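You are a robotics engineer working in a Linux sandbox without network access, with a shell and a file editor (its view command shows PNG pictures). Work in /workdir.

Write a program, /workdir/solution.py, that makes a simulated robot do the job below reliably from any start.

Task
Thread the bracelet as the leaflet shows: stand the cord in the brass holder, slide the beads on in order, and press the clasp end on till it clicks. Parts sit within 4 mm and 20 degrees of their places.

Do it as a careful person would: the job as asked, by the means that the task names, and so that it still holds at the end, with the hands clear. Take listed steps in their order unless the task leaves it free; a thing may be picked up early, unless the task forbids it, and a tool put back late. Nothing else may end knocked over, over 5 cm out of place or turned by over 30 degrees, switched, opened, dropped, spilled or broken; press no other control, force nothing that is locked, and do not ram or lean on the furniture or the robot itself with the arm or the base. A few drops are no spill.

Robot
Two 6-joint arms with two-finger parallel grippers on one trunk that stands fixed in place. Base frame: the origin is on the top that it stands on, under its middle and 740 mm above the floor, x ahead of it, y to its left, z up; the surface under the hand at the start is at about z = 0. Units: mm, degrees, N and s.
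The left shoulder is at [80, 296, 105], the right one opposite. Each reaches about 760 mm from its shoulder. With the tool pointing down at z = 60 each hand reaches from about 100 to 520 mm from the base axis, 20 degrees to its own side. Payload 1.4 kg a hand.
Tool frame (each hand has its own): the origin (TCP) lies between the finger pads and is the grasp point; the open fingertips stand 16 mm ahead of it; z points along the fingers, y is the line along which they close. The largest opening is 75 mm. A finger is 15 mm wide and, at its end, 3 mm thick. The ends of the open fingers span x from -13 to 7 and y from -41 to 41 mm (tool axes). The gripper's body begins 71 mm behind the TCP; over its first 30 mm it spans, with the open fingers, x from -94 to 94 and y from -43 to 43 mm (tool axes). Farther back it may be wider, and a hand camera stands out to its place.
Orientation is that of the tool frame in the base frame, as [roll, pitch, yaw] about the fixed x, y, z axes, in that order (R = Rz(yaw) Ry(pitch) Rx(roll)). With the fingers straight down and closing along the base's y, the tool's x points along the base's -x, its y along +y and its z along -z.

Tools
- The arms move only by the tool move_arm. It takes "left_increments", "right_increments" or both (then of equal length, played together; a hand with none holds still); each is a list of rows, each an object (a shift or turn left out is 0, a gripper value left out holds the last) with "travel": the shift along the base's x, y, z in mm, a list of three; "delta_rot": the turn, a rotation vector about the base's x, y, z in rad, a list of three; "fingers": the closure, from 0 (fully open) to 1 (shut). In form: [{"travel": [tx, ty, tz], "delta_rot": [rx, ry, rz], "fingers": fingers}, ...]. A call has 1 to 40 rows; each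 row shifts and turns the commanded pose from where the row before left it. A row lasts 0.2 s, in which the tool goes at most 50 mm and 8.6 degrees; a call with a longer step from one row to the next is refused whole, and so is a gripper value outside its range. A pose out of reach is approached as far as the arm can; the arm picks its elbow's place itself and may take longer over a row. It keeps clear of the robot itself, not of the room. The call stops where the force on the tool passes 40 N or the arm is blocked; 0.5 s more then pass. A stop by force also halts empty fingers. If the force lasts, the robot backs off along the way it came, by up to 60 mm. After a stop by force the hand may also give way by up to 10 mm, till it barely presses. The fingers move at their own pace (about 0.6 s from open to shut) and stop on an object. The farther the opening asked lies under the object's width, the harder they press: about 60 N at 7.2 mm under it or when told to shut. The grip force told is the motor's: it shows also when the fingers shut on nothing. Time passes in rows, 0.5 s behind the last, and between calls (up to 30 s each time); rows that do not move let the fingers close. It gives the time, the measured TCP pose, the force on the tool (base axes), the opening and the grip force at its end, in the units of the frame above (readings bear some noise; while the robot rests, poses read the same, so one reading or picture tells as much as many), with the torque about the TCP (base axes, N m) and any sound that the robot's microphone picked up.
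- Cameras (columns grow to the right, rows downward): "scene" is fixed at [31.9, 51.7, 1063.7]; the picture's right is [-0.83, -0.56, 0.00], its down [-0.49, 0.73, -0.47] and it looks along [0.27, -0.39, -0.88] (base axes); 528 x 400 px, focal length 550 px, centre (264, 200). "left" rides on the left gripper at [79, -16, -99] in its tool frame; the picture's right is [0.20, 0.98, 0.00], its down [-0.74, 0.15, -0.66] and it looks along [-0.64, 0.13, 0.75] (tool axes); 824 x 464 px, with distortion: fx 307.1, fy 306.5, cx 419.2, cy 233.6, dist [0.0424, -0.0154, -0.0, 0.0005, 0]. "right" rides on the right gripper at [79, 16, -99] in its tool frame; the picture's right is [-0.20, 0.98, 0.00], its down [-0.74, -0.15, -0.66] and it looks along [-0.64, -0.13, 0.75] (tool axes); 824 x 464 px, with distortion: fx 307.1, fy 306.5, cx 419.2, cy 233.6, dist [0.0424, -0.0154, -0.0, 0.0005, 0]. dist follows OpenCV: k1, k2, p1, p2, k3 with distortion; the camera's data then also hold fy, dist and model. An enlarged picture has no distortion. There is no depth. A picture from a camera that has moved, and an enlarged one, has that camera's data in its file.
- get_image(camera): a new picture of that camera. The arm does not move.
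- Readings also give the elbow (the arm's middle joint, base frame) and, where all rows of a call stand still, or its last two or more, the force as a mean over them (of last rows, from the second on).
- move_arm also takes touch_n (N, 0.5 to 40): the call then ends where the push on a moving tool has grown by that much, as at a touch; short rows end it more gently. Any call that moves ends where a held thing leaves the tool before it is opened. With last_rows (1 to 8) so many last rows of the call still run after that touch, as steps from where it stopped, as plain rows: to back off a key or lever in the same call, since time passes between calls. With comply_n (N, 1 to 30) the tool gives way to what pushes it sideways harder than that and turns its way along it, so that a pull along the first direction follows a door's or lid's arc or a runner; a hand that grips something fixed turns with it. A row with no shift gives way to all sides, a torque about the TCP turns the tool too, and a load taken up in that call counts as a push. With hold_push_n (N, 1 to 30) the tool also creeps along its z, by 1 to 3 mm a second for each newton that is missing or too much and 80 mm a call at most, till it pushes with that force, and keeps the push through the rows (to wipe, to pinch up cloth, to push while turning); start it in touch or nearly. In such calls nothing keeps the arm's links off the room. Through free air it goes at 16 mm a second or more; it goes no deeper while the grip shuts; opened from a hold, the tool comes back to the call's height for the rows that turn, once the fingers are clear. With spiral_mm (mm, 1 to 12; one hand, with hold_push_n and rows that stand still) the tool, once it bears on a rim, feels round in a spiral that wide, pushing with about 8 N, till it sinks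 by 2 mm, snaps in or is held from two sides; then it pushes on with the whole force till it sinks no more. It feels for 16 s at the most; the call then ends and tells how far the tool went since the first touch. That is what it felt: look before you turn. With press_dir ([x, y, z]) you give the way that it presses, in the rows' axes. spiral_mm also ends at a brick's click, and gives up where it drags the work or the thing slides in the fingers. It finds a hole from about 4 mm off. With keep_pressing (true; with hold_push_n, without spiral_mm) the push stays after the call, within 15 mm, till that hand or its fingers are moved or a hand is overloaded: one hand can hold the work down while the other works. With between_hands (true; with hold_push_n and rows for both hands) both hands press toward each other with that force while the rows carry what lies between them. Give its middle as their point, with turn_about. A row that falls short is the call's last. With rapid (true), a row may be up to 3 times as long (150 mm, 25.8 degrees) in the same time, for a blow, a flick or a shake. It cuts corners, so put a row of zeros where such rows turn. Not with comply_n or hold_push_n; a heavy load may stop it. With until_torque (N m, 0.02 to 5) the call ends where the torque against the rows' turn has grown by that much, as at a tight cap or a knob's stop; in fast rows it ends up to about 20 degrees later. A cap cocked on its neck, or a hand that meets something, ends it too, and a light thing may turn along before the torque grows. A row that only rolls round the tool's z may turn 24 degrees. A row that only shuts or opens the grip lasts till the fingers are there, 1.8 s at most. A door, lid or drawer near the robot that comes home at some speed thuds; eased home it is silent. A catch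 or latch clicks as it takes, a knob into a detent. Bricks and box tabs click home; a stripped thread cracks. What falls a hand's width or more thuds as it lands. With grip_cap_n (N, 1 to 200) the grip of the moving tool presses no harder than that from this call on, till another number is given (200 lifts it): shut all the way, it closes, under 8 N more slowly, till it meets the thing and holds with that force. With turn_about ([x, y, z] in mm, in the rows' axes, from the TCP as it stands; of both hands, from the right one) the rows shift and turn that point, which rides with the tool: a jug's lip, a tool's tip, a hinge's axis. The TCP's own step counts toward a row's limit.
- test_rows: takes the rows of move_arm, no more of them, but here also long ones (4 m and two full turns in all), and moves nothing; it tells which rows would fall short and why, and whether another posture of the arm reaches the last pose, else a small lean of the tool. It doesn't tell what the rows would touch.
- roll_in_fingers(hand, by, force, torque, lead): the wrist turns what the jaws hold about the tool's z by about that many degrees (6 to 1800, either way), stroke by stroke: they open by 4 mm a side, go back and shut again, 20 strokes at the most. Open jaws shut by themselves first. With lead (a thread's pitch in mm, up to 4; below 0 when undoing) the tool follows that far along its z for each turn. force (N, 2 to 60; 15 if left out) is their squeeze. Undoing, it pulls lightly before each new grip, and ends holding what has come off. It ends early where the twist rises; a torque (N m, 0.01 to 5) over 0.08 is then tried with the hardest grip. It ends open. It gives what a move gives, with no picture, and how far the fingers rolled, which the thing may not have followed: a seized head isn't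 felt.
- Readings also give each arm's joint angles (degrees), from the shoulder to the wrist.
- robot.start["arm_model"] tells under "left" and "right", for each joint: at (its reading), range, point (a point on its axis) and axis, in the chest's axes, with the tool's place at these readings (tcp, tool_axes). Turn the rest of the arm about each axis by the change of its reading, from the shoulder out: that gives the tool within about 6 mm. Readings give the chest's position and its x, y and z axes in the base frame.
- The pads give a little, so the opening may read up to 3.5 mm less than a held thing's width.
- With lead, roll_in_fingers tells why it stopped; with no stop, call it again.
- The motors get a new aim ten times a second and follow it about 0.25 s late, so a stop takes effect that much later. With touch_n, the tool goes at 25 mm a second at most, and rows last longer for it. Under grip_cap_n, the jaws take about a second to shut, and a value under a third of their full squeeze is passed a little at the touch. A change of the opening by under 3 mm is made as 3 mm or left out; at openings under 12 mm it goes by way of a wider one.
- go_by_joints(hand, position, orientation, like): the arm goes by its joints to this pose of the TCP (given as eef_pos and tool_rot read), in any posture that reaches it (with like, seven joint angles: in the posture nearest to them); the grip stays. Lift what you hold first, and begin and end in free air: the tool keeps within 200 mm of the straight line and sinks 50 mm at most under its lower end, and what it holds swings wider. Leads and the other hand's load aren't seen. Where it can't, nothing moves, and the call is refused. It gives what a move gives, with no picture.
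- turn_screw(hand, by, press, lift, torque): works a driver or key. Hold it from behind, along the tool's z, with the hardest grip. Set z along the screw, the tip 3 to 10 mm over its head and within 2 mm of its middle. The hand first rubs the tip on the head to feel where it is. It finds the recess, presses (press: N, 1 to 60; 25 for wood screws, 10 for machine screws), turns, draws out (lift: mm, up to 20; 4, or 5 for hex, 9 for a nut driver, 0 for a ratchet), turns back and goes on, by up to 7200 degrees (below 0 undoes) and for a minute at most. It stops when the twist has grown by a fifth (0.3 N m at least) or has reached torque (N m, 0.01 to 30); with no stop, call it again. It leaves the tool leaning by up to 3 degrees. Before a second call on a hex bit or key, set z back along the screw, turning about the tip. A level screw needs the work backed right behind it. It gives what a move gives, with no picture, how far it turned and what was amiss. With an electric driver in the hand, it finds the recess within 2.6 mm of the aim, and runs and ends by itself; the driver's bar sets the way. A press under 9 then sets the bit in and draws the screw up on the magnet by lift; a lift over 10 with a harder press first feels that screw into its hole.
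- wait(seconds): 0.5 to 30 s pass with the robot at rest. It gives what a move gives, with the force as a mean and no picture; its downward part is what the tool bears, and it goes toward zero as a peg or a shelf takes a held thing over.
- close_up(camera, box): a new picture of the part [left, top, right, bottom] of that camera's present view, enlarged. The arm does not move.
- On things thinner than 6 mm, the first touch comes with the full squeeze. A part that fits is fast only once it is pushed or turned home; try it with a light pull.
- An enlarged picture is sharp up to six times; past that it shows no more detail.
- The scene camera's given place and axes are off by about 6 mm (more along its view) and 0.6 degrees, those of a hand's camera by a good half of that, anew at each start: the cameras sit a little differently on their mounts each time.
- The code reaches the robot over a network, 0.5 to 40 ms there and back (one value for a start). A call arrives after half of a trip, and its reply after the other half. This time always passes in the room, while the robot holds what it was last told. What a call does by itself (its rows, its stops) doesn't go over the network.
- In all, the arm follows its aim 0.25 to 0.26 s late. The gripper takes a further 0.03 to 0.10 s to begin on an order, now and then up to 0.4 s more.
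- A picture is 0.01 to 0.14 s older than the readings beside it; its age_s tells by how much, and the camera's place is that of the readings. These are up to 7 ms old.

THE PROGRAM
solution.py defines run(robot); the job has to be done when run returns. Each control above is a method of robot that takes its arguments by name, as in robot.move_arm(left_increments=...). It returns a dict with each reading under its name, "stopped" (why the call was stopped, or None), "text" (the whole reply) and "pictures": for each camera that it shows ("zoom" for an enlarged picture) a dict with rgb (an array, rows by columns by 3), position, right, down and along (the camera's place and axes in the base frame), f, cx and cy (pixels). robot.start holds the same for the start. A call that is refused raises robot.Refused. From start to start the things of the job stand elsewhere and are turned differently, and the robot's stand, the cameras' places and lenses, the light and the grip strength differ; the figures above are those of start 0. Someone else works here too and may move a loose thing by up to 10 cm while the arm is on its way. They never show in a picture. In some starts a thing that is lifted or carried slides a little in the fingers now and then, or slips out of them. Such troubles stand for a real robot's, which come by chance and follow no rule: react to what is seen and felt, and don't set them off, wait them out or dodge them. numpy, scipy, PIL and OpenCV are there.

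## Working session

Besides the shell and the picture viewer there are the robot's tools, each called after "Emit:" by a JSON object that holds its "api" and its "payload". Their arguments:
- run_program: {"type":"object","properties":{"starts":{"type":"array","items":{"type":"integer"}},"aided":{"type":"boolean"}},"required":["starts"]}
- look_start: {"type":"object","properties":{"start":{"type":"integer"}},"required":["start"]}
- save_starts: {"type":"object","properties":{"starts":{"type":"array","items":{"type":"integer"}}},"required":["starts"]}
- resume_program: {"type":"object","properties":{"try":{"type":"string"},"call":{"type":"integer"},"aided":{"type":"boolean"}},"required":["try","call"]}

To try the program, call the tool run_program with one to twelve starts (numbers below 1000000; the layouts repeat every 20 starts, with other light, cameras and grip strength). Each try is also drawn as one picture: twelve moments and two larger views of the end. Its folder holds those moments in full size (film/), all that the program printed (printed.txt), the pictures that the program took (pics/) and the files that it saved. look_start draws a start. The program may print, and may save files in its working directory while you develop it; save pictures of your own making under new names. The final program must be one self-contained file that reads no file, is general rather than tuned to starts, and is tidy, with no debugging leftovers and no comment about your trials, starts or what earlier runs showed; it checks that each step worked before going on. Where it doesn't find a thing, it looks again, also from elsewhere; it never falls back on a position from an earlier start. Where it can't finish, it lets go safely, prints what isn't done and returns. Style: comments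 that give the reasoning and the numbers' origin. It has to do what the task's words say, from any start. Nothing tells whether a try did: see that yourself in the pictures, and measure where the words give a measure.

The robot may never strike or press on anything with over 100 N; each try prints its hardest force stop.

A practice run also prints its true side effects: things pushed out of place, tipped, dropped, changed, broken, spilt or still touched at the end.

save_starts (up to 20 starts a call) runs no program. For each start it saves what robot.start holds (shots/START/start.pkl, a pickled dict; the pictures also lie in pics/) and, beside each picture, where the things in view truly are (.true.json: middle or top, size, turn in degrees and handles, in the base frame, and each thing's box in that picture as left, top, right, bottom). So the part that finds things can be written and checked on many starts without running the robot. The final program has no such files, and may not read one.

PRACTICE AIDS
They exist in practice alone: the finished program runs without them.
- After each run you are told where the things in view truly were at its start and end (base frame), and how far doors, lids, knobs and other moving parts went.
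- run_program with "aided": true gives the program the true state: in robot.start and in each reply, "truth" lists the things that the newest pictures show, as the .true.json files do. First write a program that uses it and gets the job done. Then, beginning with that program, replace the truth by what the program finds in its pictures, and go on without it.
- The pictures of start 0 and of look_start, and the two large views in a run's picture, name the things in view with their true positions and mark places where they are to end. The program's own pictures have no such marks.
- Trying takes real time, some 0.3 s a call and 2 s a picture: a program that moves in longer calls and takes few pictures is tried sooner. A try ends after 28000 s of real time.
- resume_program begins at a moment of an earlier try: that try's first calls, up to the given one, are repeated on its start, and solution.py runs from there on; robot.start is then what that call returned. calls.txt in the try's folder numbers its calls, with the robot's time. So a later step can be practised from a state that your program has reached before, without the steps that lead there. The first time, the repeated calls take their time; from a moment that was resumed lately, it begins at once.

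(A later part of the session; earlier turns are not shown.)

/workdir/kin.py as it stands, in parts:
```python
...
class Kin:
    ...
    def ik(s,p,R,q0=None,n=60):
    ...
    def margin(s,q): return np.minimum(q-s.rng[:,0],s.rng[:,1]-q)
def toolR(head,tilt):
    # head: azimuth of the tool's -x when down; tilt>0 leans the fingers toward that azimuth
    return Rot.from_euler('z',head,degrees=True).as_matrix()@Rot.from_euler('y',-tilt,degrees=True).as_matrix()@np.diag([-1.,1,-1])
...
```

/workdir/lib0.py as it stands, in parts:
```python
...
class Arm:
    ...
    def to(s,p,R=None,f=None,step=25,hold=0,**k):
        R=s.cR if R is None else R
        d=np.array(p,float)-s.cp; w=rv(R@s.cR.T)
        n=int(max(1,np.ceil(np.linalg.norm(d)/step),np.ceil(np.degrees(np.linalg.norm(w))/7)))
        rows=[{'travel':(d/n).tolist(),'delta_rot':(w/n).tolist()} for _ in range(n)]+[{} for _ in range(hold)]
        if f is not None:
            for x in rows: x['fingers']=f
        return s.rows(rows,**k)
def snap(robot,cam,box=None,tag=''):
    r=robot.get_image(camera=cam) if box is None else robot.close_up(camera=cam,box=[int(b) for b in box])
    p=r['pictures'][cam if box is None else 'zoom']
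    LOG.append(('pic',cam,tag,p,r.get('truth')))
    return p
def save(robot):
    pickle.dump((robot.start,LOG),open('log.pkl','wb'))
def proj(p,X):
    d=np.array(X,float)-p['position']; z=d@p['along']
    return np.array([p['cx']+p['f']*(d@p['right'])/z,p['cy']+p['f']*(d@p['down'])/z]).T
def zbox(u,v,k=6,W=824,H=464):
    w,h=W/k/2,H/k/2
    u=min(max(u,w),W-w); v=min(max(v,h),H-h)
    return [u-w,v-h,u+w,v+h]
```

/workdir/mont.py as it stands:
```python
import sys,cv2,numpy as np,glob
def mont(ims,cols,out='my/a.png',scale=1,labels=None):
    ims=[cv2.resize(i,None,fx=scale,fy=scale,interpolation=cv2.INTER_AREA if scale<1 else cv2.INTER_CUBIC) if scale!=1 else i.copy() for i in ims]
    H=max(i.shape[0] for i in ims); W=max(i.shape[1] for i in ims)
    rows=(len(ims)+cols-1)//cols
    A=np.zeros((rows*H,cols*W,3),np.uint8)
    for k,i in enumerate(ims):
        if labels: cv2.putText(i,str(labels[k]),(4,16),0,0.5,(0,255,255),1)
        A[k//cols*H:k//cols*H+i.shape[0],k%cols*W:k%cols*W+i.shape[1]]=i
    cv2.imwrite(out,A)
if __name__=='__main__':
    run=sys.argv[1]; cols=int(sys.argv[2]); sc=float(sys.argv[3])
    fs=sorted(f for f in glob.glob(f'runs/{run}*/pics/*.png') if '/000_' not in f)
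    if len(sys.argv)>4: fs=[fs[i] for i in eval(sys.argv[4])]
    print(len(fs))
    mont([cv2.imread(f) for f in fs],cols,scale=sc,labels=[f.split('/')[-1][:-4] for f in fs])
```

View /workdir/my/a.png

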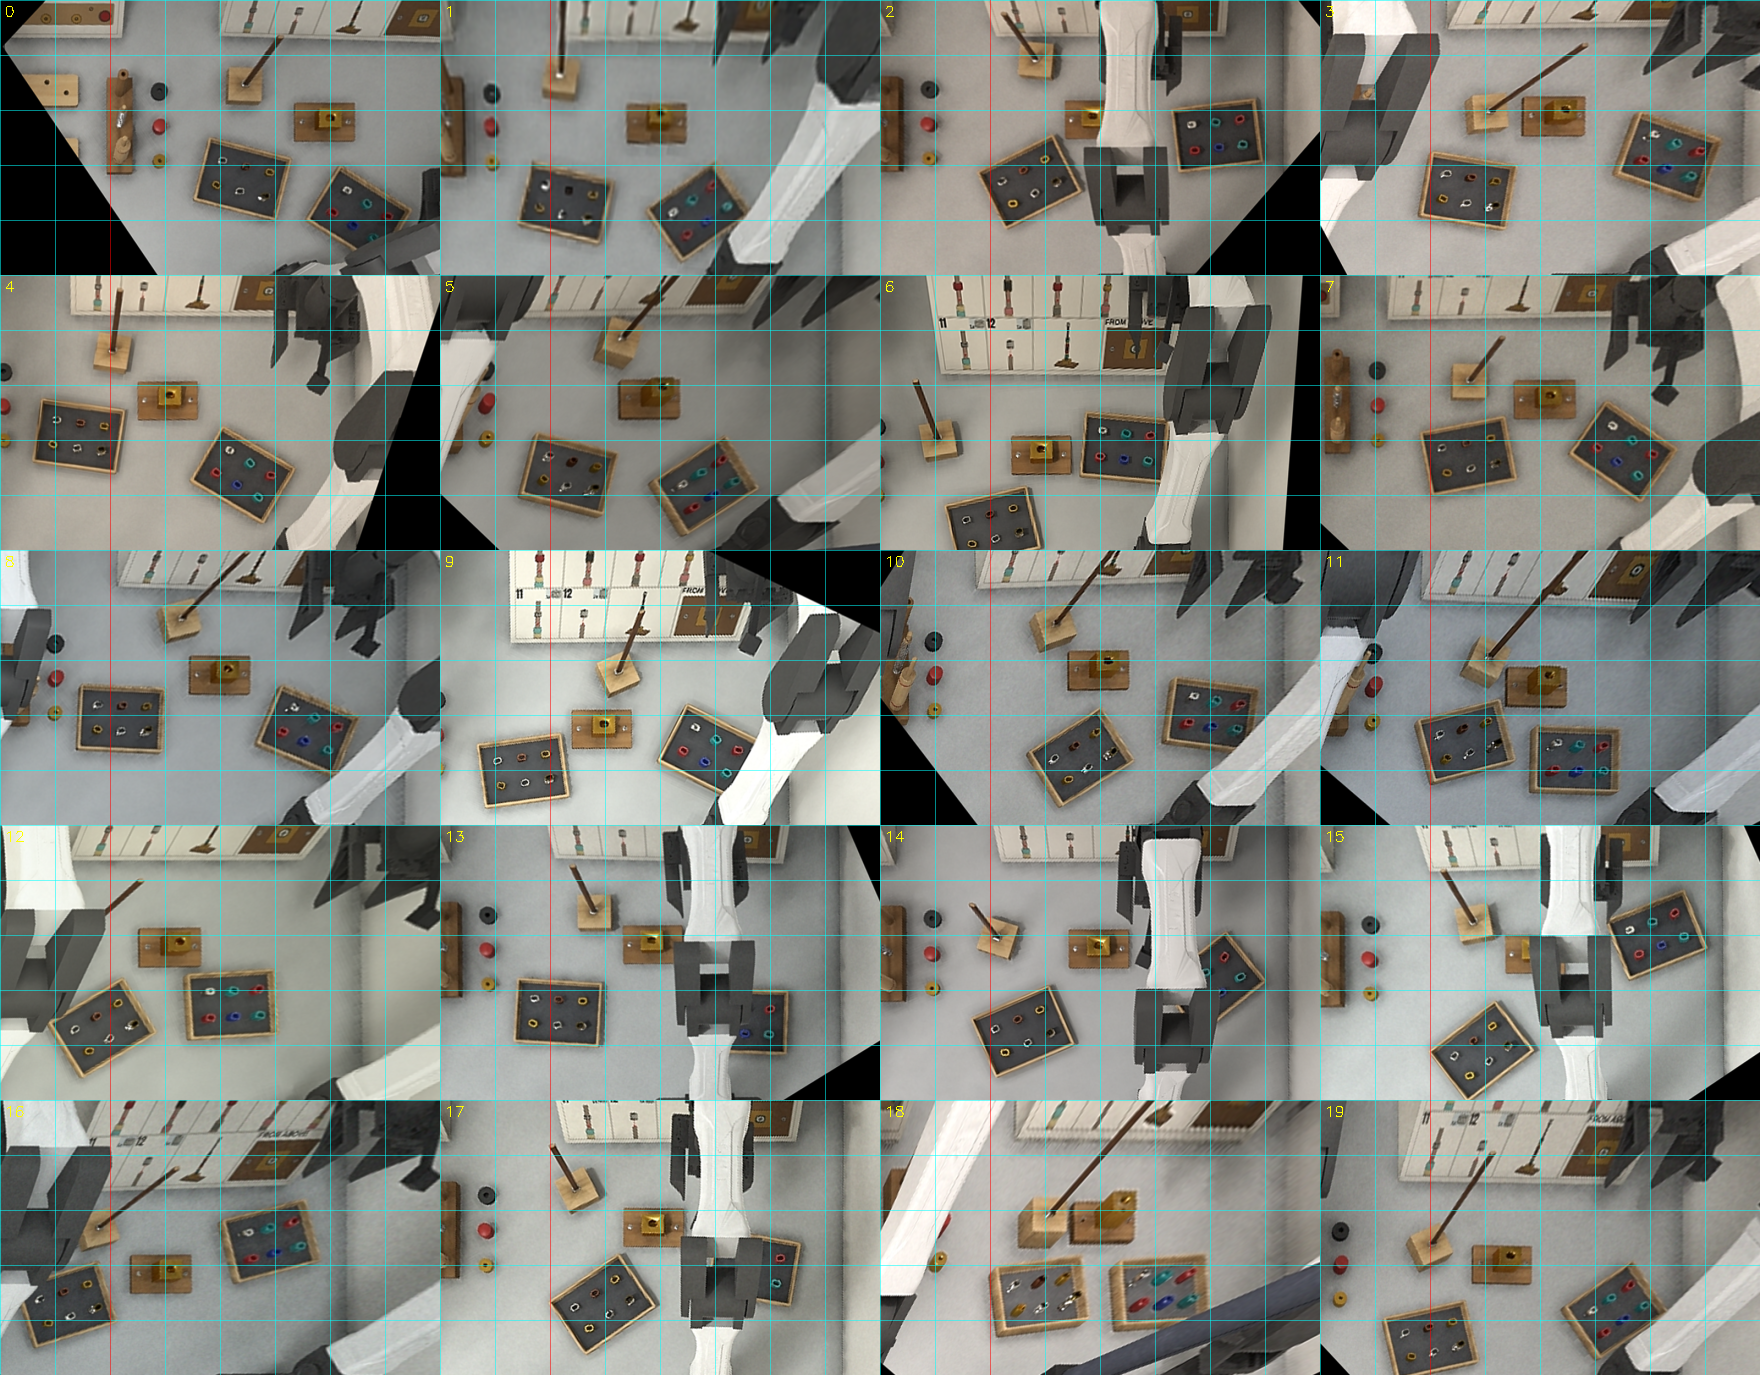

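```bash
cd /workdir; cat > scan.py <<'EOF'
from kin import *
d=pickle.load(open('shots/2/start.pkl','rb'))
k=Kin(d,'right'); kl=Kin(d,'left')
def marg(k,p,head,tilt):
    R=toolR(head,tilt)
    best=None
    for q0 in (k.at,[20,10,90,50,90,60],[20,10,90,50,90,-60]):
        q,e=k.ik(np.array(p,float),R,q0)
        if e<0.1:
            q=(q+180)%360-180
            m=k.margin(q)
            if best is None or m.min()>best[0]: best=(m.min(),m.argmin()+1)
    return '   X  ' if best is None else '%4.0f/%d'%best
H=[(380,-385),(380,-190),(372,-100),(270,-90),(275,-130),(390,-220)]
for head in (0,90,-90):
  print('head',head,H)
  for tilt in (-35,-25,-15,0,15,20,25,30,35,40):
    print('%4d'%tilt,*[marg(k,[x,y,225],head,tilt) for x,y in H],' | left',*[marg(kl,[x,y,225],head,tilt) for x,y in H[1:5]])
EOF
python3 scan.py
```

```text
head 0 [(380, -385), (380, -190), (372, -100), (270, -90), (275, -130), (390, -220)]
 -35    X      X      X    -47/4  -42/4    X    | left    X      X      X      X  
 -25    X      X      X    -37/4  -34/4    X    | left    X      X      X      X  
 -15    X      X      X    -27/4  -25/4    X    | left    X      X      X      X  
   0  -21/4  -24/4    X    -14/4  -12/4  -25/4  | left    X      X      X      X  
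  15    1/4    0/4   -6/4   -2/4    0/4    1/4  | left    X      X      X      X  
  20    8/4    7/4    2/4    2/4    4/4    7/4  | left    X      X      X      X  
  25   14/4   13/4    8/4    6/4    8/4   14/4  | left    X      X      X      X  
  30   21/4   20/4   15/4   10/4   12/4   21/4  | left    X      X      X      X  
  35   27/4   26/4   21/4   14/4   16/4   27/4  | left    X      X      X      X  
  40   33/4   32/4   27/4   17/4   20/4   34/4  | left    X      X     -6/4    X  
head 90 [(380, -385), (380, -190), (372, -100), (270, -90), (275, -130), (390, -220)]
 -35   -5/4  -36/4    X    -47/4  -35/4  -31/4  | left    X    -18/6  -28/6  -31/6
 -25   -6/4  -31/4    X    -37/4  -29/4  -26/4  | left    X    -18/6  -28/6  -31/6
 -15   -8/4  -25/4    X    -27/4  -22/4  -22/4  | left    X      X    -28/6  -31/6
   0  -13/4  -17/4    X    -14/4  -12/4  -17/4  | left    X      X      X      X  
  15  -20/4  -11/4  -12/4   -2/4   -2/4  -13/4  | left    X      X      X      X  
  20  -23/4   -9/4   -7/4    2/4    0/4  -12/4  | left    X      X      X      X  
  25  -26/4   -8/4   -3/4    6/4    3/4  -11/4  | left    X      X      X      X  
  30  -30/4   -6/4    1/4   10/4    6/4  -10/4  | left    X      X      X      X  
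  35  -34/4   -5/4    5/4   14/4    9/4  -10/4  | left    X      X      X      X  
  40  -38/4   -4/4    9/4   17/4   11/4  -10/4  | left    X      X      X      X  
head -90 [(380, -385), (380, -190), (372, -100), (270, -90), (275, -130), (390, -220)]
 -35  -30/4   -2/4   10/4    3/6    8/4   -6/4  | left    X      X      X      X  
 -25  -25/4   -4/4    4/4    0/6    4/4   -7/4  | left    X      X      X      X  
 -15  -21/4   -7/4   -3/4   -4/6   -1/4   -9/4  | left    X      X      X      X  
   0  -16/4  -14/4  -16/4  -11/4  -11/4  -14/4  | left    X      X      X      X  
  15  -11/4  -23/4  -36/4  -24/4  -22/4  -21/4  | left    X      X      X      X  
  20  -10/4  -26/4    X    -29/4  -26/4  -24/4  | left    X      X      X      X  
  25   -9/4  -30/4    X    -35/4  -30/4  -27/4  | left    X      X     -5/4    X  
  30   -9/4  -34/4    X    -40/4  -35/4  -31/4  | left    X      X      9/4    X  
  35   -8/4  -39/4    X    -45/4  -39/4  -34/4  | left    X      X     18/4   12/4
  40   -8/4  -44/4    X    -51/4  -44/4  -39/4  | left    X      X     27/4   24/4
```

```bash
cd /workdir
cat > exp.py <<'EOF'
def run(robot):
    R=Arm(robot,'right'); L=Arm(robot,'left')
    T={}
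    for t in robot.start['truth']: T.setdefault(t['name'],[]).append(t)
    def look(c,k=6,tag=None):
        p=snap(robot,'right',tag='wide')
        snap(robot,'right',zbox(*proj(p,c),k),tag=tag)
    # start 18: holder (372,-205), cord (366,-81), trays (235,-90),(237,-300)
    R.to([330,-300,150],toolR(0,0),f=0)
    for c in ([237,-300,8],):
        for head,tilt,dz,dx in ((0,0,90,0),(0,-25,80,20),(0,-35,50,10),(30,10,60,20),(-30,10,60,20)):
            R.to([c[0]+dx,c[1],dz],toolR(head,tilt),hold=2)
            look(c,2,'tray')
    R.to([330,-300,100],toolR(0,0))
    c=[372,-205,28]
    for head,tilt,dz,dx in ((0,0,70,0),(0,-20,50,0),(0,28,50,-10)):
        R.to([c[0]+dx,c[1],dz],toolR(head,tilt),hold=2)
        look(c,2.5,'holder'); look(c,5,'holder')
    R.to([330,-250,100],toolR(0,28))
    R.to([300,-230,240],toolR(0,28))
    c=[366,-81,201]
    for head,tilt,dz,dx in ((0,28,235,-10),(0,28,222,0),(70,25,225,0)):
        R.to([c[0]+dx,c[1],dz],toolR(head,tilt),hold=2)
        look(c,6,'cord')
    R.to([300,-100,250],toolR(20,25))
    R.to([250,-100,200],toolR(0,15))
    c=[235,-90,8]
    for head,tilt,dz,dx in ((0,0,70,0),(0,-25,60,0),(0,28,40,0)):
        R.to([c[0]+dx,c[1],dz],toolR(head,tilt),hold=2)
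        look(c,2,'tray'); look([366,-81,22],6,'foot')
    R.to([235,-90,120])
    save(robot)
EOF
cat lib0.py exp.py > solution.py
```

```text
(no output)
```

Emit:
{"api": "run_program", "payload": {"starts": [18], "aided": true}}

```text
start 18: the program ran to its end; ended at 41 s after 61 calls; force stops 0; side effects: none; picture: runs/005_start18/film.png
truly, at the start (base frame, mm): silver ribbed spacer middle [257.0, -33.0, 9.0], turned -74.0 degrees; teal ceramic bead middle [225.0, -345.0, 11.0], turned -97.0 degrees; gold barrel bead middle [211.0, -39.0, 10.0], turned -103.0 degrees; red ceramic bead middle [271.0, -342.0, 11.0], turned -68.0 degrees; crystal barrel middle [222.0, -126.0, 14.0], turned -70.0 degrees; red ceramic bead middle [219.0, -257.0, 11.0], turned -89.0 degrees; gold barrel bead middle [268.0, -120.0, 10.0], turned -82.0 degrees; teal ceramic bead middle [268.0, -298.0, 11.0], turned -105.0 degrees; silver ribbed spacer middle [216.0, -83.0, 9.0], turned -66.0 degrees; brown bracelet cord middle [366.0, -81.0, 104.0], turned -91.0 degrees; silver clasp end middle [264.0, -254.0, 12.0], turned -86.0 degrees; oak spacer tube middle [425.0, 175.0, 60.0], turned -90.0 degrees; spring comb middle [367.0, 175.0, 60.0], turned -90.0 degrees; plain loom side middle [432.0, 380.0, 6.0], turned -90.0 degrees; bolted loom side middle [317.0, 380.0, 61.0], turned -90.0 degrees; oak parts rack middle [367.0, 175.0, 18.0], turned -90.0 degrees
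truly, at the end (base frame, mm): silver ribbed spacer middle [257.0, -33.0, 9.0], turned -74.0 degrees; teal ceramic bead middle [225.0, -345.0, 11.0], turned -97.0 degrees; gold barrel bead middle [211.0, -39.0, 10.0], turned -103.0 degrees; red ceramic bead middle [271.0, -342.0, 11.0], turned -68.0 degrees; crystal barrel middle [222.0, -126.0, 14.0], turned -70.0 degrees; red ceramic bead middle [219.0, -257.0, 11.0], turned -89.0 degrees; gold barrel bead middle [268.0, -120.0, 10.0], turned -82.0 degrees; teal ceramic bead middle [268.0, -298.0, 11.0], turned -105.0 degrees; silver ribbed spacer middle [216.0, -83.0, 9.0], turned -66.0 degrees; brown bracelet cord middle [369.0, -82.0, 104.0], turned -86.0 degrees; silver clasp end middle [264.0, -254.0, 12.0], turned -86.0 degrees; copper barrel bead middle [262.0, -77.0, 10.0], turned -78.0 degrees; cast bead tray middle [239.0, -80.0, 7.0], turned -83.0 degrees; oak spacer tube middle [425.0, 175.0, 60.0], turned -90.0 degrees; spring comb middle [367.0, 175.0, 60.0], turned -90.0 degrees; plain loom side middle [432.0, 380.0, 6.0], turned -90.0 degrees
82.8  89.9  -0.1] {}
r t 6.2 cmd [ 247. -300.   50.] err [2.  0.2 1.3] [-0.  -0.6 -0.1] F [-0.9  0.3  0.7] w 75.0 q [  0.   26.5 104.9  83.1  89.9   0.1] {}
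r t 8.8 cmd [ 257. -300.   60.] err [ 0.6  0.1 -0.2] [-0.49  0.06 -0.07] F [ 0.1  0.1 -0.3] w 75.0 q [  2.4 -14.7 131.3  54.6  85.8 -27.3] {}
r t 11.6 cmd [ 257. -300.   60.] err [ 0.4  0.3 -0.6] [0.19 0.12 0.22] F [ 0.8  0.9 -0.1] w 75.0 q [ -2.  -14.6 131.3  54.6  94.5  27.5] {}
r t 13.2 cmd [ 330. -300.  100.] err [-1.3 -1.5 -1.5] [-0.2  0.  -0.3] F [-2.3  0.1 -1.2] w 75.0 q [ -0.2   9.2 100.6  70.2  90.2   0.1] {}
r t 15.1 cmd [ 372. -205.   70.] err [-2.  -1.4  0.5] [-0.1  0.2  0. ] F [-0.8 -0.1 -1.3] w 75.0 q [14.8 21.8 91.  67.5 90.  14.8] {}
r t 16.8 cmd [ 372. -205.   50.] err [-1.2  0.6  0.9] [ 0.  -0.2  0.1] F [-2.  -0.5 -0.1] w 75.0 q [13.2 41.5 71.4 86.4 85.6 12.3] {}
r t 19.2 cmd [ 362. -205.   50.] err [ 0.5 -0.3 -0.8] [-0.   0.4  0.1] F [1.4 0.1 0.4] w 75.0 q [ 19.7  -1.9 125.6  30.1  99.   17.5] {}
r t 20.4 cmd [ 330. -250.  100.] err [-1.1  0.  -4.6] [-0.27  0.5  -0.14] F [-0.8 -0.2 -1.4] w 75.0 q [ 12.5 -14.7 125.5  42.3  96.1  11.1] {}
r t 22.2 cmd [ 300. -230.  240.] err [-1.  -0.9 -2.1] [-0.   0.3 -0. ] F [-1.  -0.2 -4. ] w 75.0 q [ 19.  -14.7  92.3  76.   98.7  16.9] {}
r t 24.5 cmd [356. -81. 235.] err [-1.4 -1.4 -0.4] [0.09 0.2  0.15] F [-1.4 -1.  -2.1] w 75.0 q [ 40.3  13.2  65.1  79.7 107.4  36.8] {}
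r t 25.7 cmd [366. -81. 222.] err [-1.2 -0.8  1.2] [ 0.09 -0.   -0.05] F [0.5 0.6 1. ] w 75.0 q [ 39.4  13.8  67.2  76.7 107.4  36.1] {}
r t 28.9 cmd [366. -81. 225.] err [-0.8  0.3 -0.1] [ 0.06 -0.12 -0.24] F [-0.9 -0.1 -1.1] w 75.0 q [ 32.9  16.5  62.6  80.3  75.3 -34.2] {}
r t 31.1 cmd [ 300. -100.  250.] err [ 1.8  0.3 -0.8] [0.19 0.28 0.23] F [-1.  -1.7 -2.7] w 75.0 q [41.5  2.9 73.  80.7 98.6 19.6] {}
r t 32.4 cmd [ 250. -100.  200.] err [ 1.7 -0.2 -1.1] [-0.1   0.1  -0.03] F [1.4 0.  0.5] w 75.0 q [ 46.2   0.6  85.9  83.1 100.8  45.2] {}
r t 34.5 cmd [235. -90.  70.] err [1.  0.5 0.3] [-0.2 -0.3 -0.2] F [-0.4  0.1  0.5] w 75.0 q [ 43.9   8.3 108.2  63.5  90.3  44.1] {}
r t 36.3 cmd [235. -90.  60.] err [ 0.4 -0.6 -0.9] [-0.09 -0.1   0.14] F [-1.9 -0.4 -0.4] w 75.0 q [36.4 27.2 94.8 78.6 75.7 33.6] {}
r t 39.0 cmd [235. -90.  40.] err [ 0.4 -0.  -0.7] [-0.09  0.7   0.15] F [1.  1.  0.8] w 75.0 q [ 56.7  -5.3 129.9  39.6 112.5  53.3] {}
r t 40.6 cmd [235. -90. 120.] err [ 0.1 -0.9 -3.5] [-0.35  0.5  -0.29] F [-0.5 -1.7 -2. ] w 75.0 q [ 56.8  -8.8 114.9  58.4 113.   53.8] {}
```

```bash
cd /workdir; python3 - <<'EOF'
import pickle,numpy as np
from mont import mont
st,L=pickle.load(open('runs/005_start18/log.pkl','rb'))
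for i,e in enumerate(L):
    tr=e[4] if e[0]=='pic' else e[4].get('truth')
    c=[ (t['centre'],t['yaw'],t['tilt']) for t in tr or [] if 'cord' in t['name']]
    if e[0]=='move' or e[2]!='wide': print(i,e[0],e[2],c) if i>20 else 0
idx=[i for i,e in enumerate(L) if e[0]=='pic' and e[2] in('holder','cord','foot')]
idx=[i for i in idx if L[i][2]!='holder' or L[i][3]['f']>1000]
mont([L[i][3]['rgb'][:,:,::-1] for i in idx],3,scale=0.66,labels=idx)
EOF
```

```text
21 pic holder [([366.0, -81.0, 104.0], -91.0, 0), ([366.0, -81.0, 11.0], -91.0, 0)]
22 move [ 372. -205.   50.] [([366.0, -81.0, 104.0], -91.0, 0), ([366.0, -81.0, 11.0], -91.0, 0)]
24 pic holder [([366.0, -81.0, 104.0], -91.0, 0), ([366.0, -81.0, 11.0], -91.0, 0)]
26 pic holder [([366.0, -81.0, 104.0], -91.0, 0), ([366.0, -81.0, 11.0], -91.0, 0)]
27 move [ 362. -205.   50.] [([366.0, -81.0, 104.0], -91.0, 0), ([366.0, -81.0, 11.0], -91.0, 0)]
29 pic holder [([366.0, -81.0, 104.0], -91.0, 0), ([366.0, -81.0, 11.0], -91.0, 0)]
31 pic holder [([366.0, -81.0, 104.0], -91.0, 0), ([366.0, -81.0, 11.0], -91.0, 0)]
32 move [ 330. -250.  100.] [([366.0, -81.0, 104.0], -91.0, 0)]
33 move [ 300. -230.  240.] [([366.0, -81.0, 104.0], -91.0, 0)]
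34 move [356. -81. 235.] [([366.0, -81.0, 104.0], -91.0, 0)]
36 pic cord [([366.0, -81.0, 104.0], -91.0, 0)]
37 move [366. -81. 222.] [([366.0, -81.0, 104.0], -91.0, 0)]
39 pic cord [([366.0, -81.0, 104.0], -91.0, 0)]
40 move [366. -81. 225.] [([366.0, -81.0, 104.0], -91.0, 0)]
42 pic cord [([366.0, -81.0, 104.0], -91.0, 0)]
43 move [ 300. -100.  250.] [([366.0, -81.0, 104.0], -91.0, 0)]
44 move [ 250. -100.  200.] [([366.0, -81.0, 104.0], -91.0, 0)]
45 move [235. -90.  70.] [([366.0, -81.0, 104.0], -91.0, 0)]
47 pic tray [([366.0, -81.0, 104.0], -91.0, 0)]
49 pic foot [([366.0, -81.0, 104.0], -91.0, 0)]
50 move [235. -90.  60.] [([380.0, -90.0, 106.0], -90.0, 8), ([369.0, -83.0, 14.0], -91.0, 5)]
52 pic tray [([380.0, -90.0, 106.0], -90.0, 8), ([369.0, -83.0, 14.0], -91.0, 5)]
54 pic foot [([380.0, -90.0, 106.0], -90.0, 8), ([369.0, -83.0, 14.0], -91.0, 5)]
55 move [235. -90.  40.] [([369.0, -81.0, 104.0], -86.0, 1), ([368.0, -83.0, 11.0], -92.0, 0)]
57 pic tray [([368.0, -83.0, 104.0], -86.0, 0), ([368.0, -83.0, 11.0], -92.0, 0)]
59 pic foot [([367.0, -84.0, 104.0], -86.0, 1), ([368.0, -83.0, 11.0], -92.0, 0)]
60 move [235. -90. 120.] [([369.0, -82.0, 104.0], -86.0, 1)]
```

View /workdir/my/a.png

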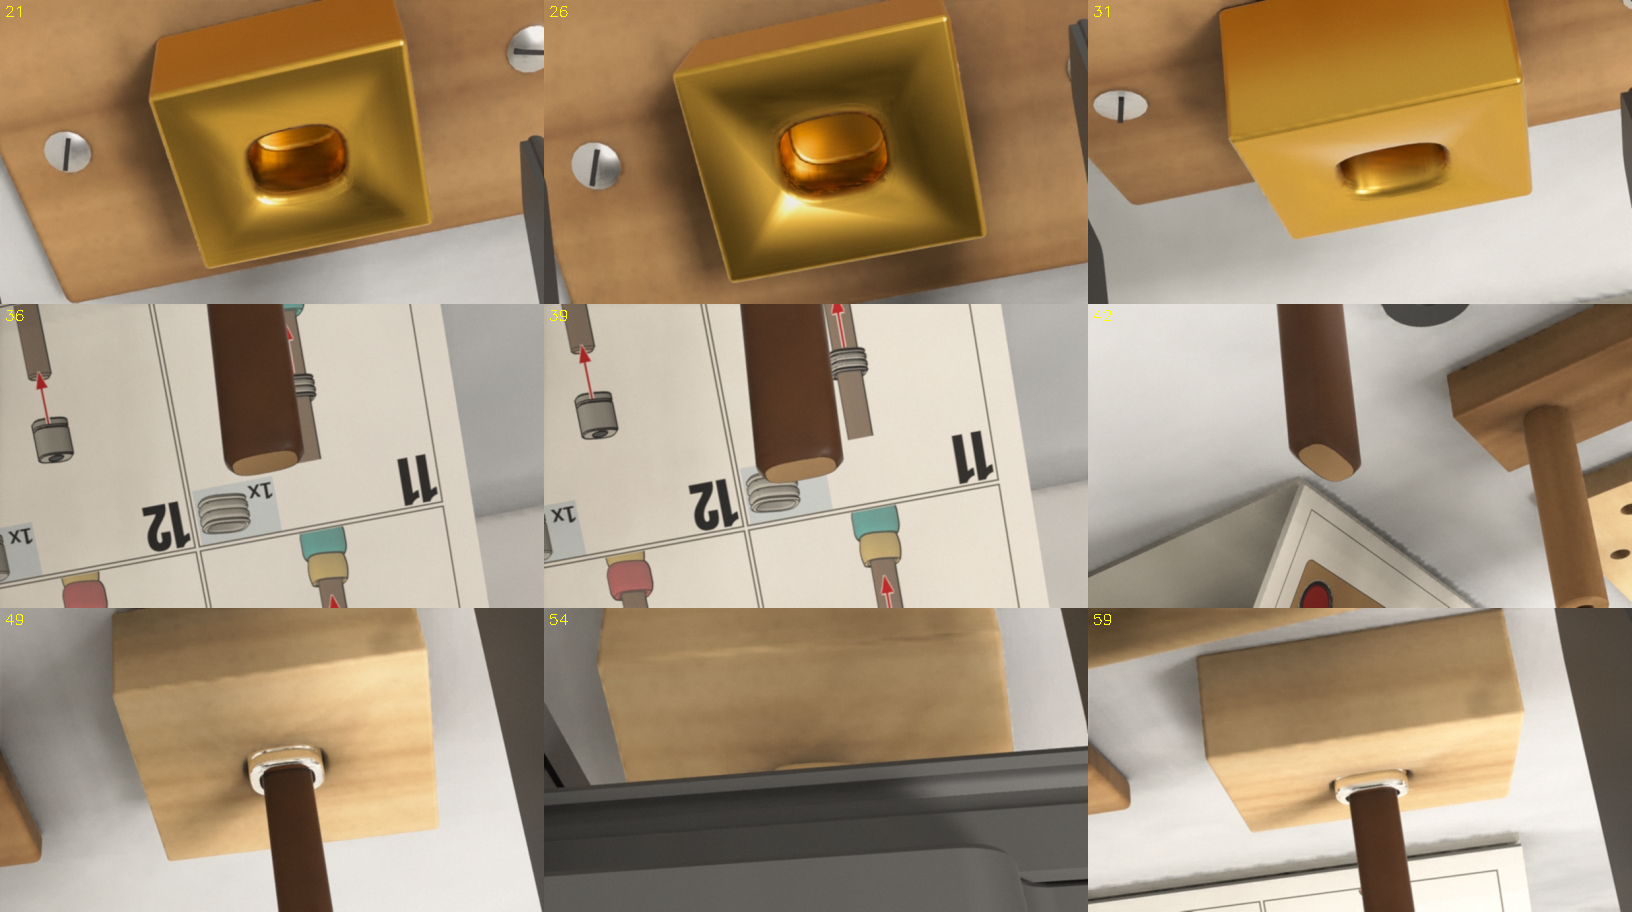

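```bash
cd /workdir
python3 - <<'EOF'
import pickle,numpy as np
from mont import mont
st,L=pickle.load(open('runs/005_start18/log.pkl','rb'))
idx=[i for i,e in enumerate(L) if e[0]=='pic' and e[2] in('tray',)]
print(idx)
idx=[idx[k] for k in (0,2,5,7)]
mont([L[i][3]['rgb'][:,:,::-1] for i in idx],2,scale=1,labels=idx)
EOF
```

```text
[3, 6, 9, 12, 15, 47, 52, 57]
```

View /workdir/my/a.png

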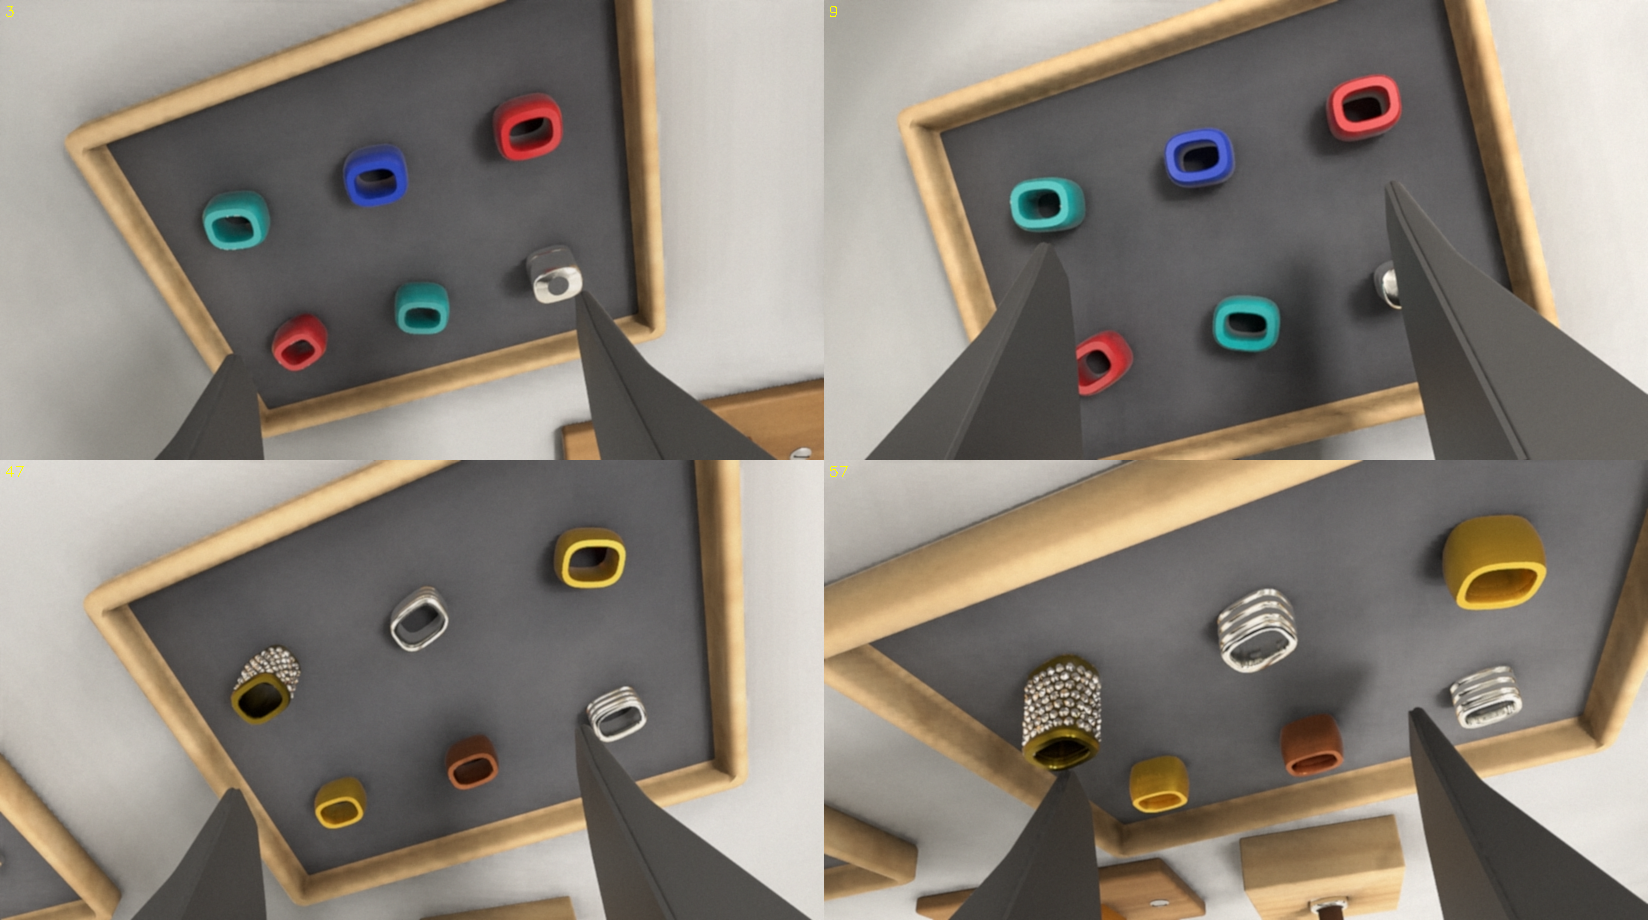

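```bash
cd /workdir; cat > vis0.py <<'EOF'
import numpy as np, cv2
from scipy.spatial.transform import Rotation as Rot
from scipy.optimize import least_squares
def rotv(w): return cv2.Rodrigues(np.asarray(w,float))[0]
def rotz(a): return rotv([0,0,np.radians(a)])
class View:
    def __init__(s,pic):
        rgb=pic['rgb']; s.f=pic['f']; s.c=np.array([pic['cx'],pic['cy']])
        if 'dist' in pic:
            K=np.array([[s.f,0,s.c[0]-.5],[0,pic['fy'],s.c[1]-.5],[0,0,1]]); K2=K.copy(); K2[1,1]=s.f
            m=cv2.initUndistortRectifyMap(K,np.array(pic['dist']),None,K2,rgb.shape[1::-1],cv2.CV_32FC1)
            rgb=cv2.remap(rgb,*m,cv2.INTER_CUBIC,borderMode=cv2.BORDER_REPLICATE)
        s.rgb=rgb; s.im=cv2.GaussianBlur(rgb.astype('f4'),(0,0),0.8)
        s.o=np.array(pic['position'],float); s.R=Rot.from_matrix(np.array([pic['right'],pic['down'],pic['along']]).T).as_matrix()
        s.H,s.W=rgb.shape[:2]
    def proj(s,X,o=None,R=None):
        d=(X-(s.o if o is None else o))@(s.R if R is None else R)
        return s.c+s.f*d[...,:2]/np.maximum(d[...,2:],1)
    def ray(s,uv):
        uv=np.asarray(uv,float); d=np.concatenate([(uv-s.c)/s.f,np.ones(uv.shape[:-1]+(1,))],-1)
        return d@s.R.T
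    def inside(s,uv,m=3): return (uv[...,0]>m)&(uv[...,1]>m)&(uv[...,0]<s.W-m)&(uv[...,1]<s.H-m)
def sample(im,uv):
    uv=(uv-.5).astype('f4'); return cv2.remap(im,uv[...,0],uv[...,1],cv2.INTER_LINEAR,borderMode=cv2.BORDER_REPLICATE)
def edges(im,uv,n,reach,signed=False):
    t=np.arange(-np.ceil(reach)-1.5,np.ceil(reach)+1.6,0.5)
    tang=np.stack([-n[:,1],n[:,0]],1)
    prof=sum(sample(im,uv[:,None]+t[None,:,None]*n[:,None]+k*tang[:,None]) for k in(-1.5,0,1.5))/3
    g=prof[:,2:]-prof[:,:-2]; t=t[1:-1]
    g=np.maximum(-g,0) if signed else (np.linalg.norm(g,axis=2) if g.ndim==3 else np.abs(g))
    peak=(g[:,1:-1]>=g[:,2:])&(g[:,1:-1]>g[:,:-2])
    sc=g[:,1:-1]*peak*np.exp(-.5*(t[1:-1]/reach)**2)
    k=sc.argmax(1)+1; i=np.arange(len(uv))
    a,b,c=g[i,k-1],g[i,k],g[i,k+1]
    off=t[k]+.25*(a-c)/np.minimum(a-2*b+c,-1e-6)
    return off,b*(sc.max(1)>0)
def draw(v,uv,col=(0,255,0),im=None,k=1):
    im=cv2.resize(v.rgb[:,:,::-1],None,fx=k,fy=k,interpolation=cv2.INTER_CUBIC) if im is None else im
    for p in uv:
        if np.abs(p).max()<5000: cv2.circle(im,tuple(int(x) for x in (p*k-.5)*16),12,col,-1,cv2.LINE_AA,4)
    return im
def tray_pts(eye,t=6,rho=2,L=78,Wd=59,H=14,fl=4):
    X=[];T=[];N=[]
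    for ax,sg in((0,1),(0,-1),(1,1),(1,-1)):
        e=np.zeros(3);e[ax]=sg; a=np.zeros(3);a[1-ax]=1; half,run=((L,Wd),(Wd,L))[ax]
        z=np.array([0,0,1.]); s=np.linspace(-run+16,run-16,24)[:,None]
        ey=np.array([eye@e,eye[2]])
        for side in(-1,1):
            wall=half-t if side<0 else half
            facing=(ey[0]-wall)*side>0
            if facing and side<0: c,r=np.array([wall,fl]),0
            elif facing: c,r=np.array([wall-rho,rho]),rho
            else: c,r=np.array([wall-side*rho,H-rho]),rho
            d=ey-c; d/=np.linalg.norm(d); nn=np.array([d[1],-d[0]])*side
            c=c+r*nn
            X.append(c[0]*e+c[1]*z+s*a); T.append(np.tile(a,(24,1))); N.append(np.tile(nn[0]*e+nn[1]*z,(24,1)))
    return np.vstack(X),np.vstack(T),np.vstack(N)
def normals(pr,X,T,N):
    uv=pr(X); t=pr(X+.1*T)-uv; n=np.stack([-t[:,1],t[:,0]],1); n/=np.linalg.norm(n,axis=1)[:,None]+1e-12
    n*=np.where(((pr(X+.1*N)-uv)*n).sum(1)<0,-1,1)[:,None]
    return uv,n
def wood(v): return v.im[...,0]-v.im[...,2]
def fit_tray_cam(v,c,yaw,shape={},reaches=(25,15,8,4,2,2)):
    Rt=rotz(yaw); c=np.array([c[0],c[1],0.]); o,R=v.o.copy(),v.R.copy(); im=wood(v)
    for reach in reaches:
        reach=max(reach*v.f/307*0.8,2)
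        X,T,N=tray_pts((o-c)@Rt,**shape); X=X@Rt.T+c;T=T@Rt.T;N=N@Rt.T
        uv,n=normals(lambda X:v.proj(X,o,R),X,T,N)
        off,st=edges(im,uv,n,reach,True); ok=v.inside(uv,5)&(st>4)
        tgt=uv+off[:,None]*n
        def res(x): return np.r_[(((v.proj(X,o+x[:3],rotv(x[3:]/200)@R)-tgt)*n).sum(1))[ok],x*0.05*reach]
        s=least_squares(res,np.zeros(6),loss='cauchy',f_scale=reach/5); o=o+s.x[:3]; R=rotv(s.x[3:]/200)@R
    r=s.fun[:-6]
    return o,R,(np.abs(r)<0.7).sum(),np.median(np.abs(r)),v.proj(X,o,R)
EOF
cat > t1.py <<'EOF'
from vis0 import *
import pickle
from mont import mont
np.set_printoptions(precision=2,suppress=True,linewidth=200)
st,L=pickle.load(open('runs/005_start18/log.pkl','rb'))
trays={t['name']:t for e in L if e[0]=='pic' for t in e[4] if 'tray' in t['name']}; print(trays)
idx=[3,6,9,12,15,47,52,57]; ims=[]
for sh in ({'t':6,'rho':2},{'t':6,'rho':3},{'t':7,'rho':3},{'t':5,'rho':2},{'t':6,'rho':2.5}):
  print(sh)
  for i in idx:
    t=trays['ceramic bead tray' if i<20 else 'cast bead tray']
    for j in (i-1,i):
        v=View(L[j][3]); o,R,n,m,uv=fit_tray_cam(v,t['centre'],t['yaw'],sh)
        m_=L[i-2][4]; p=np.array(m_['right_eef_pos']); dR=R@v.R.T
        if sh=={'t':6,'rho':2.5}: print(j,'dcam',o-v.o,'dtcp',dR@(p-v.o)+o-p,'rot',np.degrees(Rot.from_matrix(dR).as_rotvec()),n,round(m,2),m_['right_joint angles'])
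        elif j==i: print(n,round(m,2),end='; ')
    ims.append(draw(v,uv))
  print()
mont(ims[-8:],3,scale=.66)
EOF
python3 t1.py
```

```text
{'ceramic bead tray': {'name': 'ceramic bead tray', 'centre': [245.0, -299.0, 7.0], 'size': [156.0, 118.0, 14.0], 'yaw': -86.0, 'tilt': 0, 'foot_top_z': [0.0, 14.0]}, 'cast bead tray': {'name': 'cast bead tray', 'centre': [239.0, -80.0, 7.0], 'size': [156.0, 118.0, 14.0], 'yaw': -83.0, 'tilt': 0, 'foot_top_z': [0.0, 14.0]}}
{'t': 6, 'rho': 2}
102 0.46; 70 0.91; 44 1.04; 90 0.36; 105 0.33; 85 0.49; 65 0.7; 101 0.2; 
{'t': 6, 'rho': 3}
83 0.51; 57 1.45; 58 1.17; 56 1.01; 60 0.85; 67 1.13; 60 0.93; 76 0.4; 
{'t': 7, 'rho': 3}
117 0.35; 153 0.3; 124 0.3; 87 0.56; 104 0.27; 105 0.42; 126 0.32; 93 0.24; 
{'t': 5, 'rho': 2}
98 0.19; 50 1.85; 39 0.76; 80 0.24; 62 0.26; 88 0.43; 60 0.27; 80 0.21; 
{'t': 6, 'rho': 2.5}
2 dcam [5.4  0.41 1.41] dtcp [4.6  2.34 0.48] rot [ 2.16  0.26 -1.31] 104 0.48 [0.2, -10.4, 0.0, 121.9, 68.6, 89.8, -0.1]
3 dcam [7.05 3.39 2.68] dtcp [5.2 4.1 1.1] rot [ 1.49  0.85 -1.37] 69 0.98 [0.2, -10.4, 0.0, 121.9, 68.6, 89.8, -0.1]
5 dcam [ 4.31  2.68 -1.19] dtcp [ 4.96  3.51 -1.13] rot [ 0.94 -0.58 -2.07] 85 0.41 [0.1, 16.8, 0.0, 104.8, 82.8, 89.9, -0.1]
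6 dcam [ 4.19  2.27 -1.1 ] dtcp [ 4.92  3.34 -1.05] rot [ 1.04 -0.6  -2.05] 75 1.66 [0.1, 16.8, 0.0, 104.8, 82.8, 89.9, -0.1]
8 dcam [ 4.75  2.88 -1.49] dtcp [ 5.22  3.82 -1.57] rot [ 0.6  -0.48 -2.1 ] 82 0.36 [0.0, 26.5, 0.0, 104.9, 83.1, 89.9, 0.1]
9 dcam [6.73 0.61 0.13] dtcp [ 5.95  3.24 -0.25] rot [ 1.34  0.12 -1.94] 59 1.02 [0.0, 26.5, 0.0, 104.9, 83.1, 89.9, 0.1]
11 dcam [ 1.61  3.81 -0.63] dtcp [ 2.06  4.14 -0.02] rot [ 1.48  0.13 -1.14] 100 0.28 [2.4, -14.7, 0.0, 131.3, 54.6, 85.8, -27.3]
12 dcam [ 3.04  1.66 -0.01] dtcp [2.58 3.32 0.13] rot [ 1.92  0.6  -0.72] 78 0.58 [2.4, -14.7, 0.0, 131.3, 54.6, 85.8, -27.3]
14 dcam [2.65 1.28 1.6 ] dtcp [3.16 2.65 1.08] rot [ 1.65 -0.93 -0.8 ] 104 0.41 [-2.0, -14.6, 0.0, 131.3, 54.6, 94.5, 27.5]
15 dcam [4.08 2.45 1.42] dtcp [3.81 3.01 0.77] rot [ 1.37 -0.62 -1.11] 77 0.57 [-2.0, -14.6, 0.0, 131.3, 54.6, 94.5, 27.5]
46 dcam [5.27 3.45 2.45] dtcp [2.22 1.07 0.47] rot [ 0.05  1.42 -1.79] 102 0.57 [43.9, 8.3, 0.0, 108.2, 63.5, 90.3, 44.1]
47 dcam [5.98 4.8  2.49] dtcp [2.42 1.51 0.3 ] rot [-0.23  1.65 -2.11] 66 0.97 [43.9, 8.3, 0.0, 108.2, 63.5, 90.3, 44.1]
51 dcam [ 3.12 -0.32 -0.61] dtcp [ 3.01  0.79 -0.78] rot [ 1.07 -0.24 -2.2 ] 85 0.51 [36.4, 27.2, 0.0, 94.8, 78.6, 75.7, 33.6]
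52 dcam [ 0.93  2.03 -0.94] dtcp [ 1.83  1.73 -0.67] rot [ 0.4  -0.71 -2.1 ] 55 1.02 [36.4, 27.2, 0.0, 94.8, 78.6, 75.7, 33.6]
56 dcam [3.35 1.18 1.93] dtcp [ 1.46 -1.19 -1.41] rot [ 0.41  1.58 -1.36] 108 0.39 [56.7, -5.3, 0.0, 129.9, 39.6, 112.5, 53.3]
57 dcam [3.28 0.86 2.04] dtcp [ 1.45 -1.18 -1.3 ] rot [ 0.52  1.57 -1.24] 87 0.4 [56.7, -5.3, 0.0, 129.9, 39.6, 112.5, 53.3]
```

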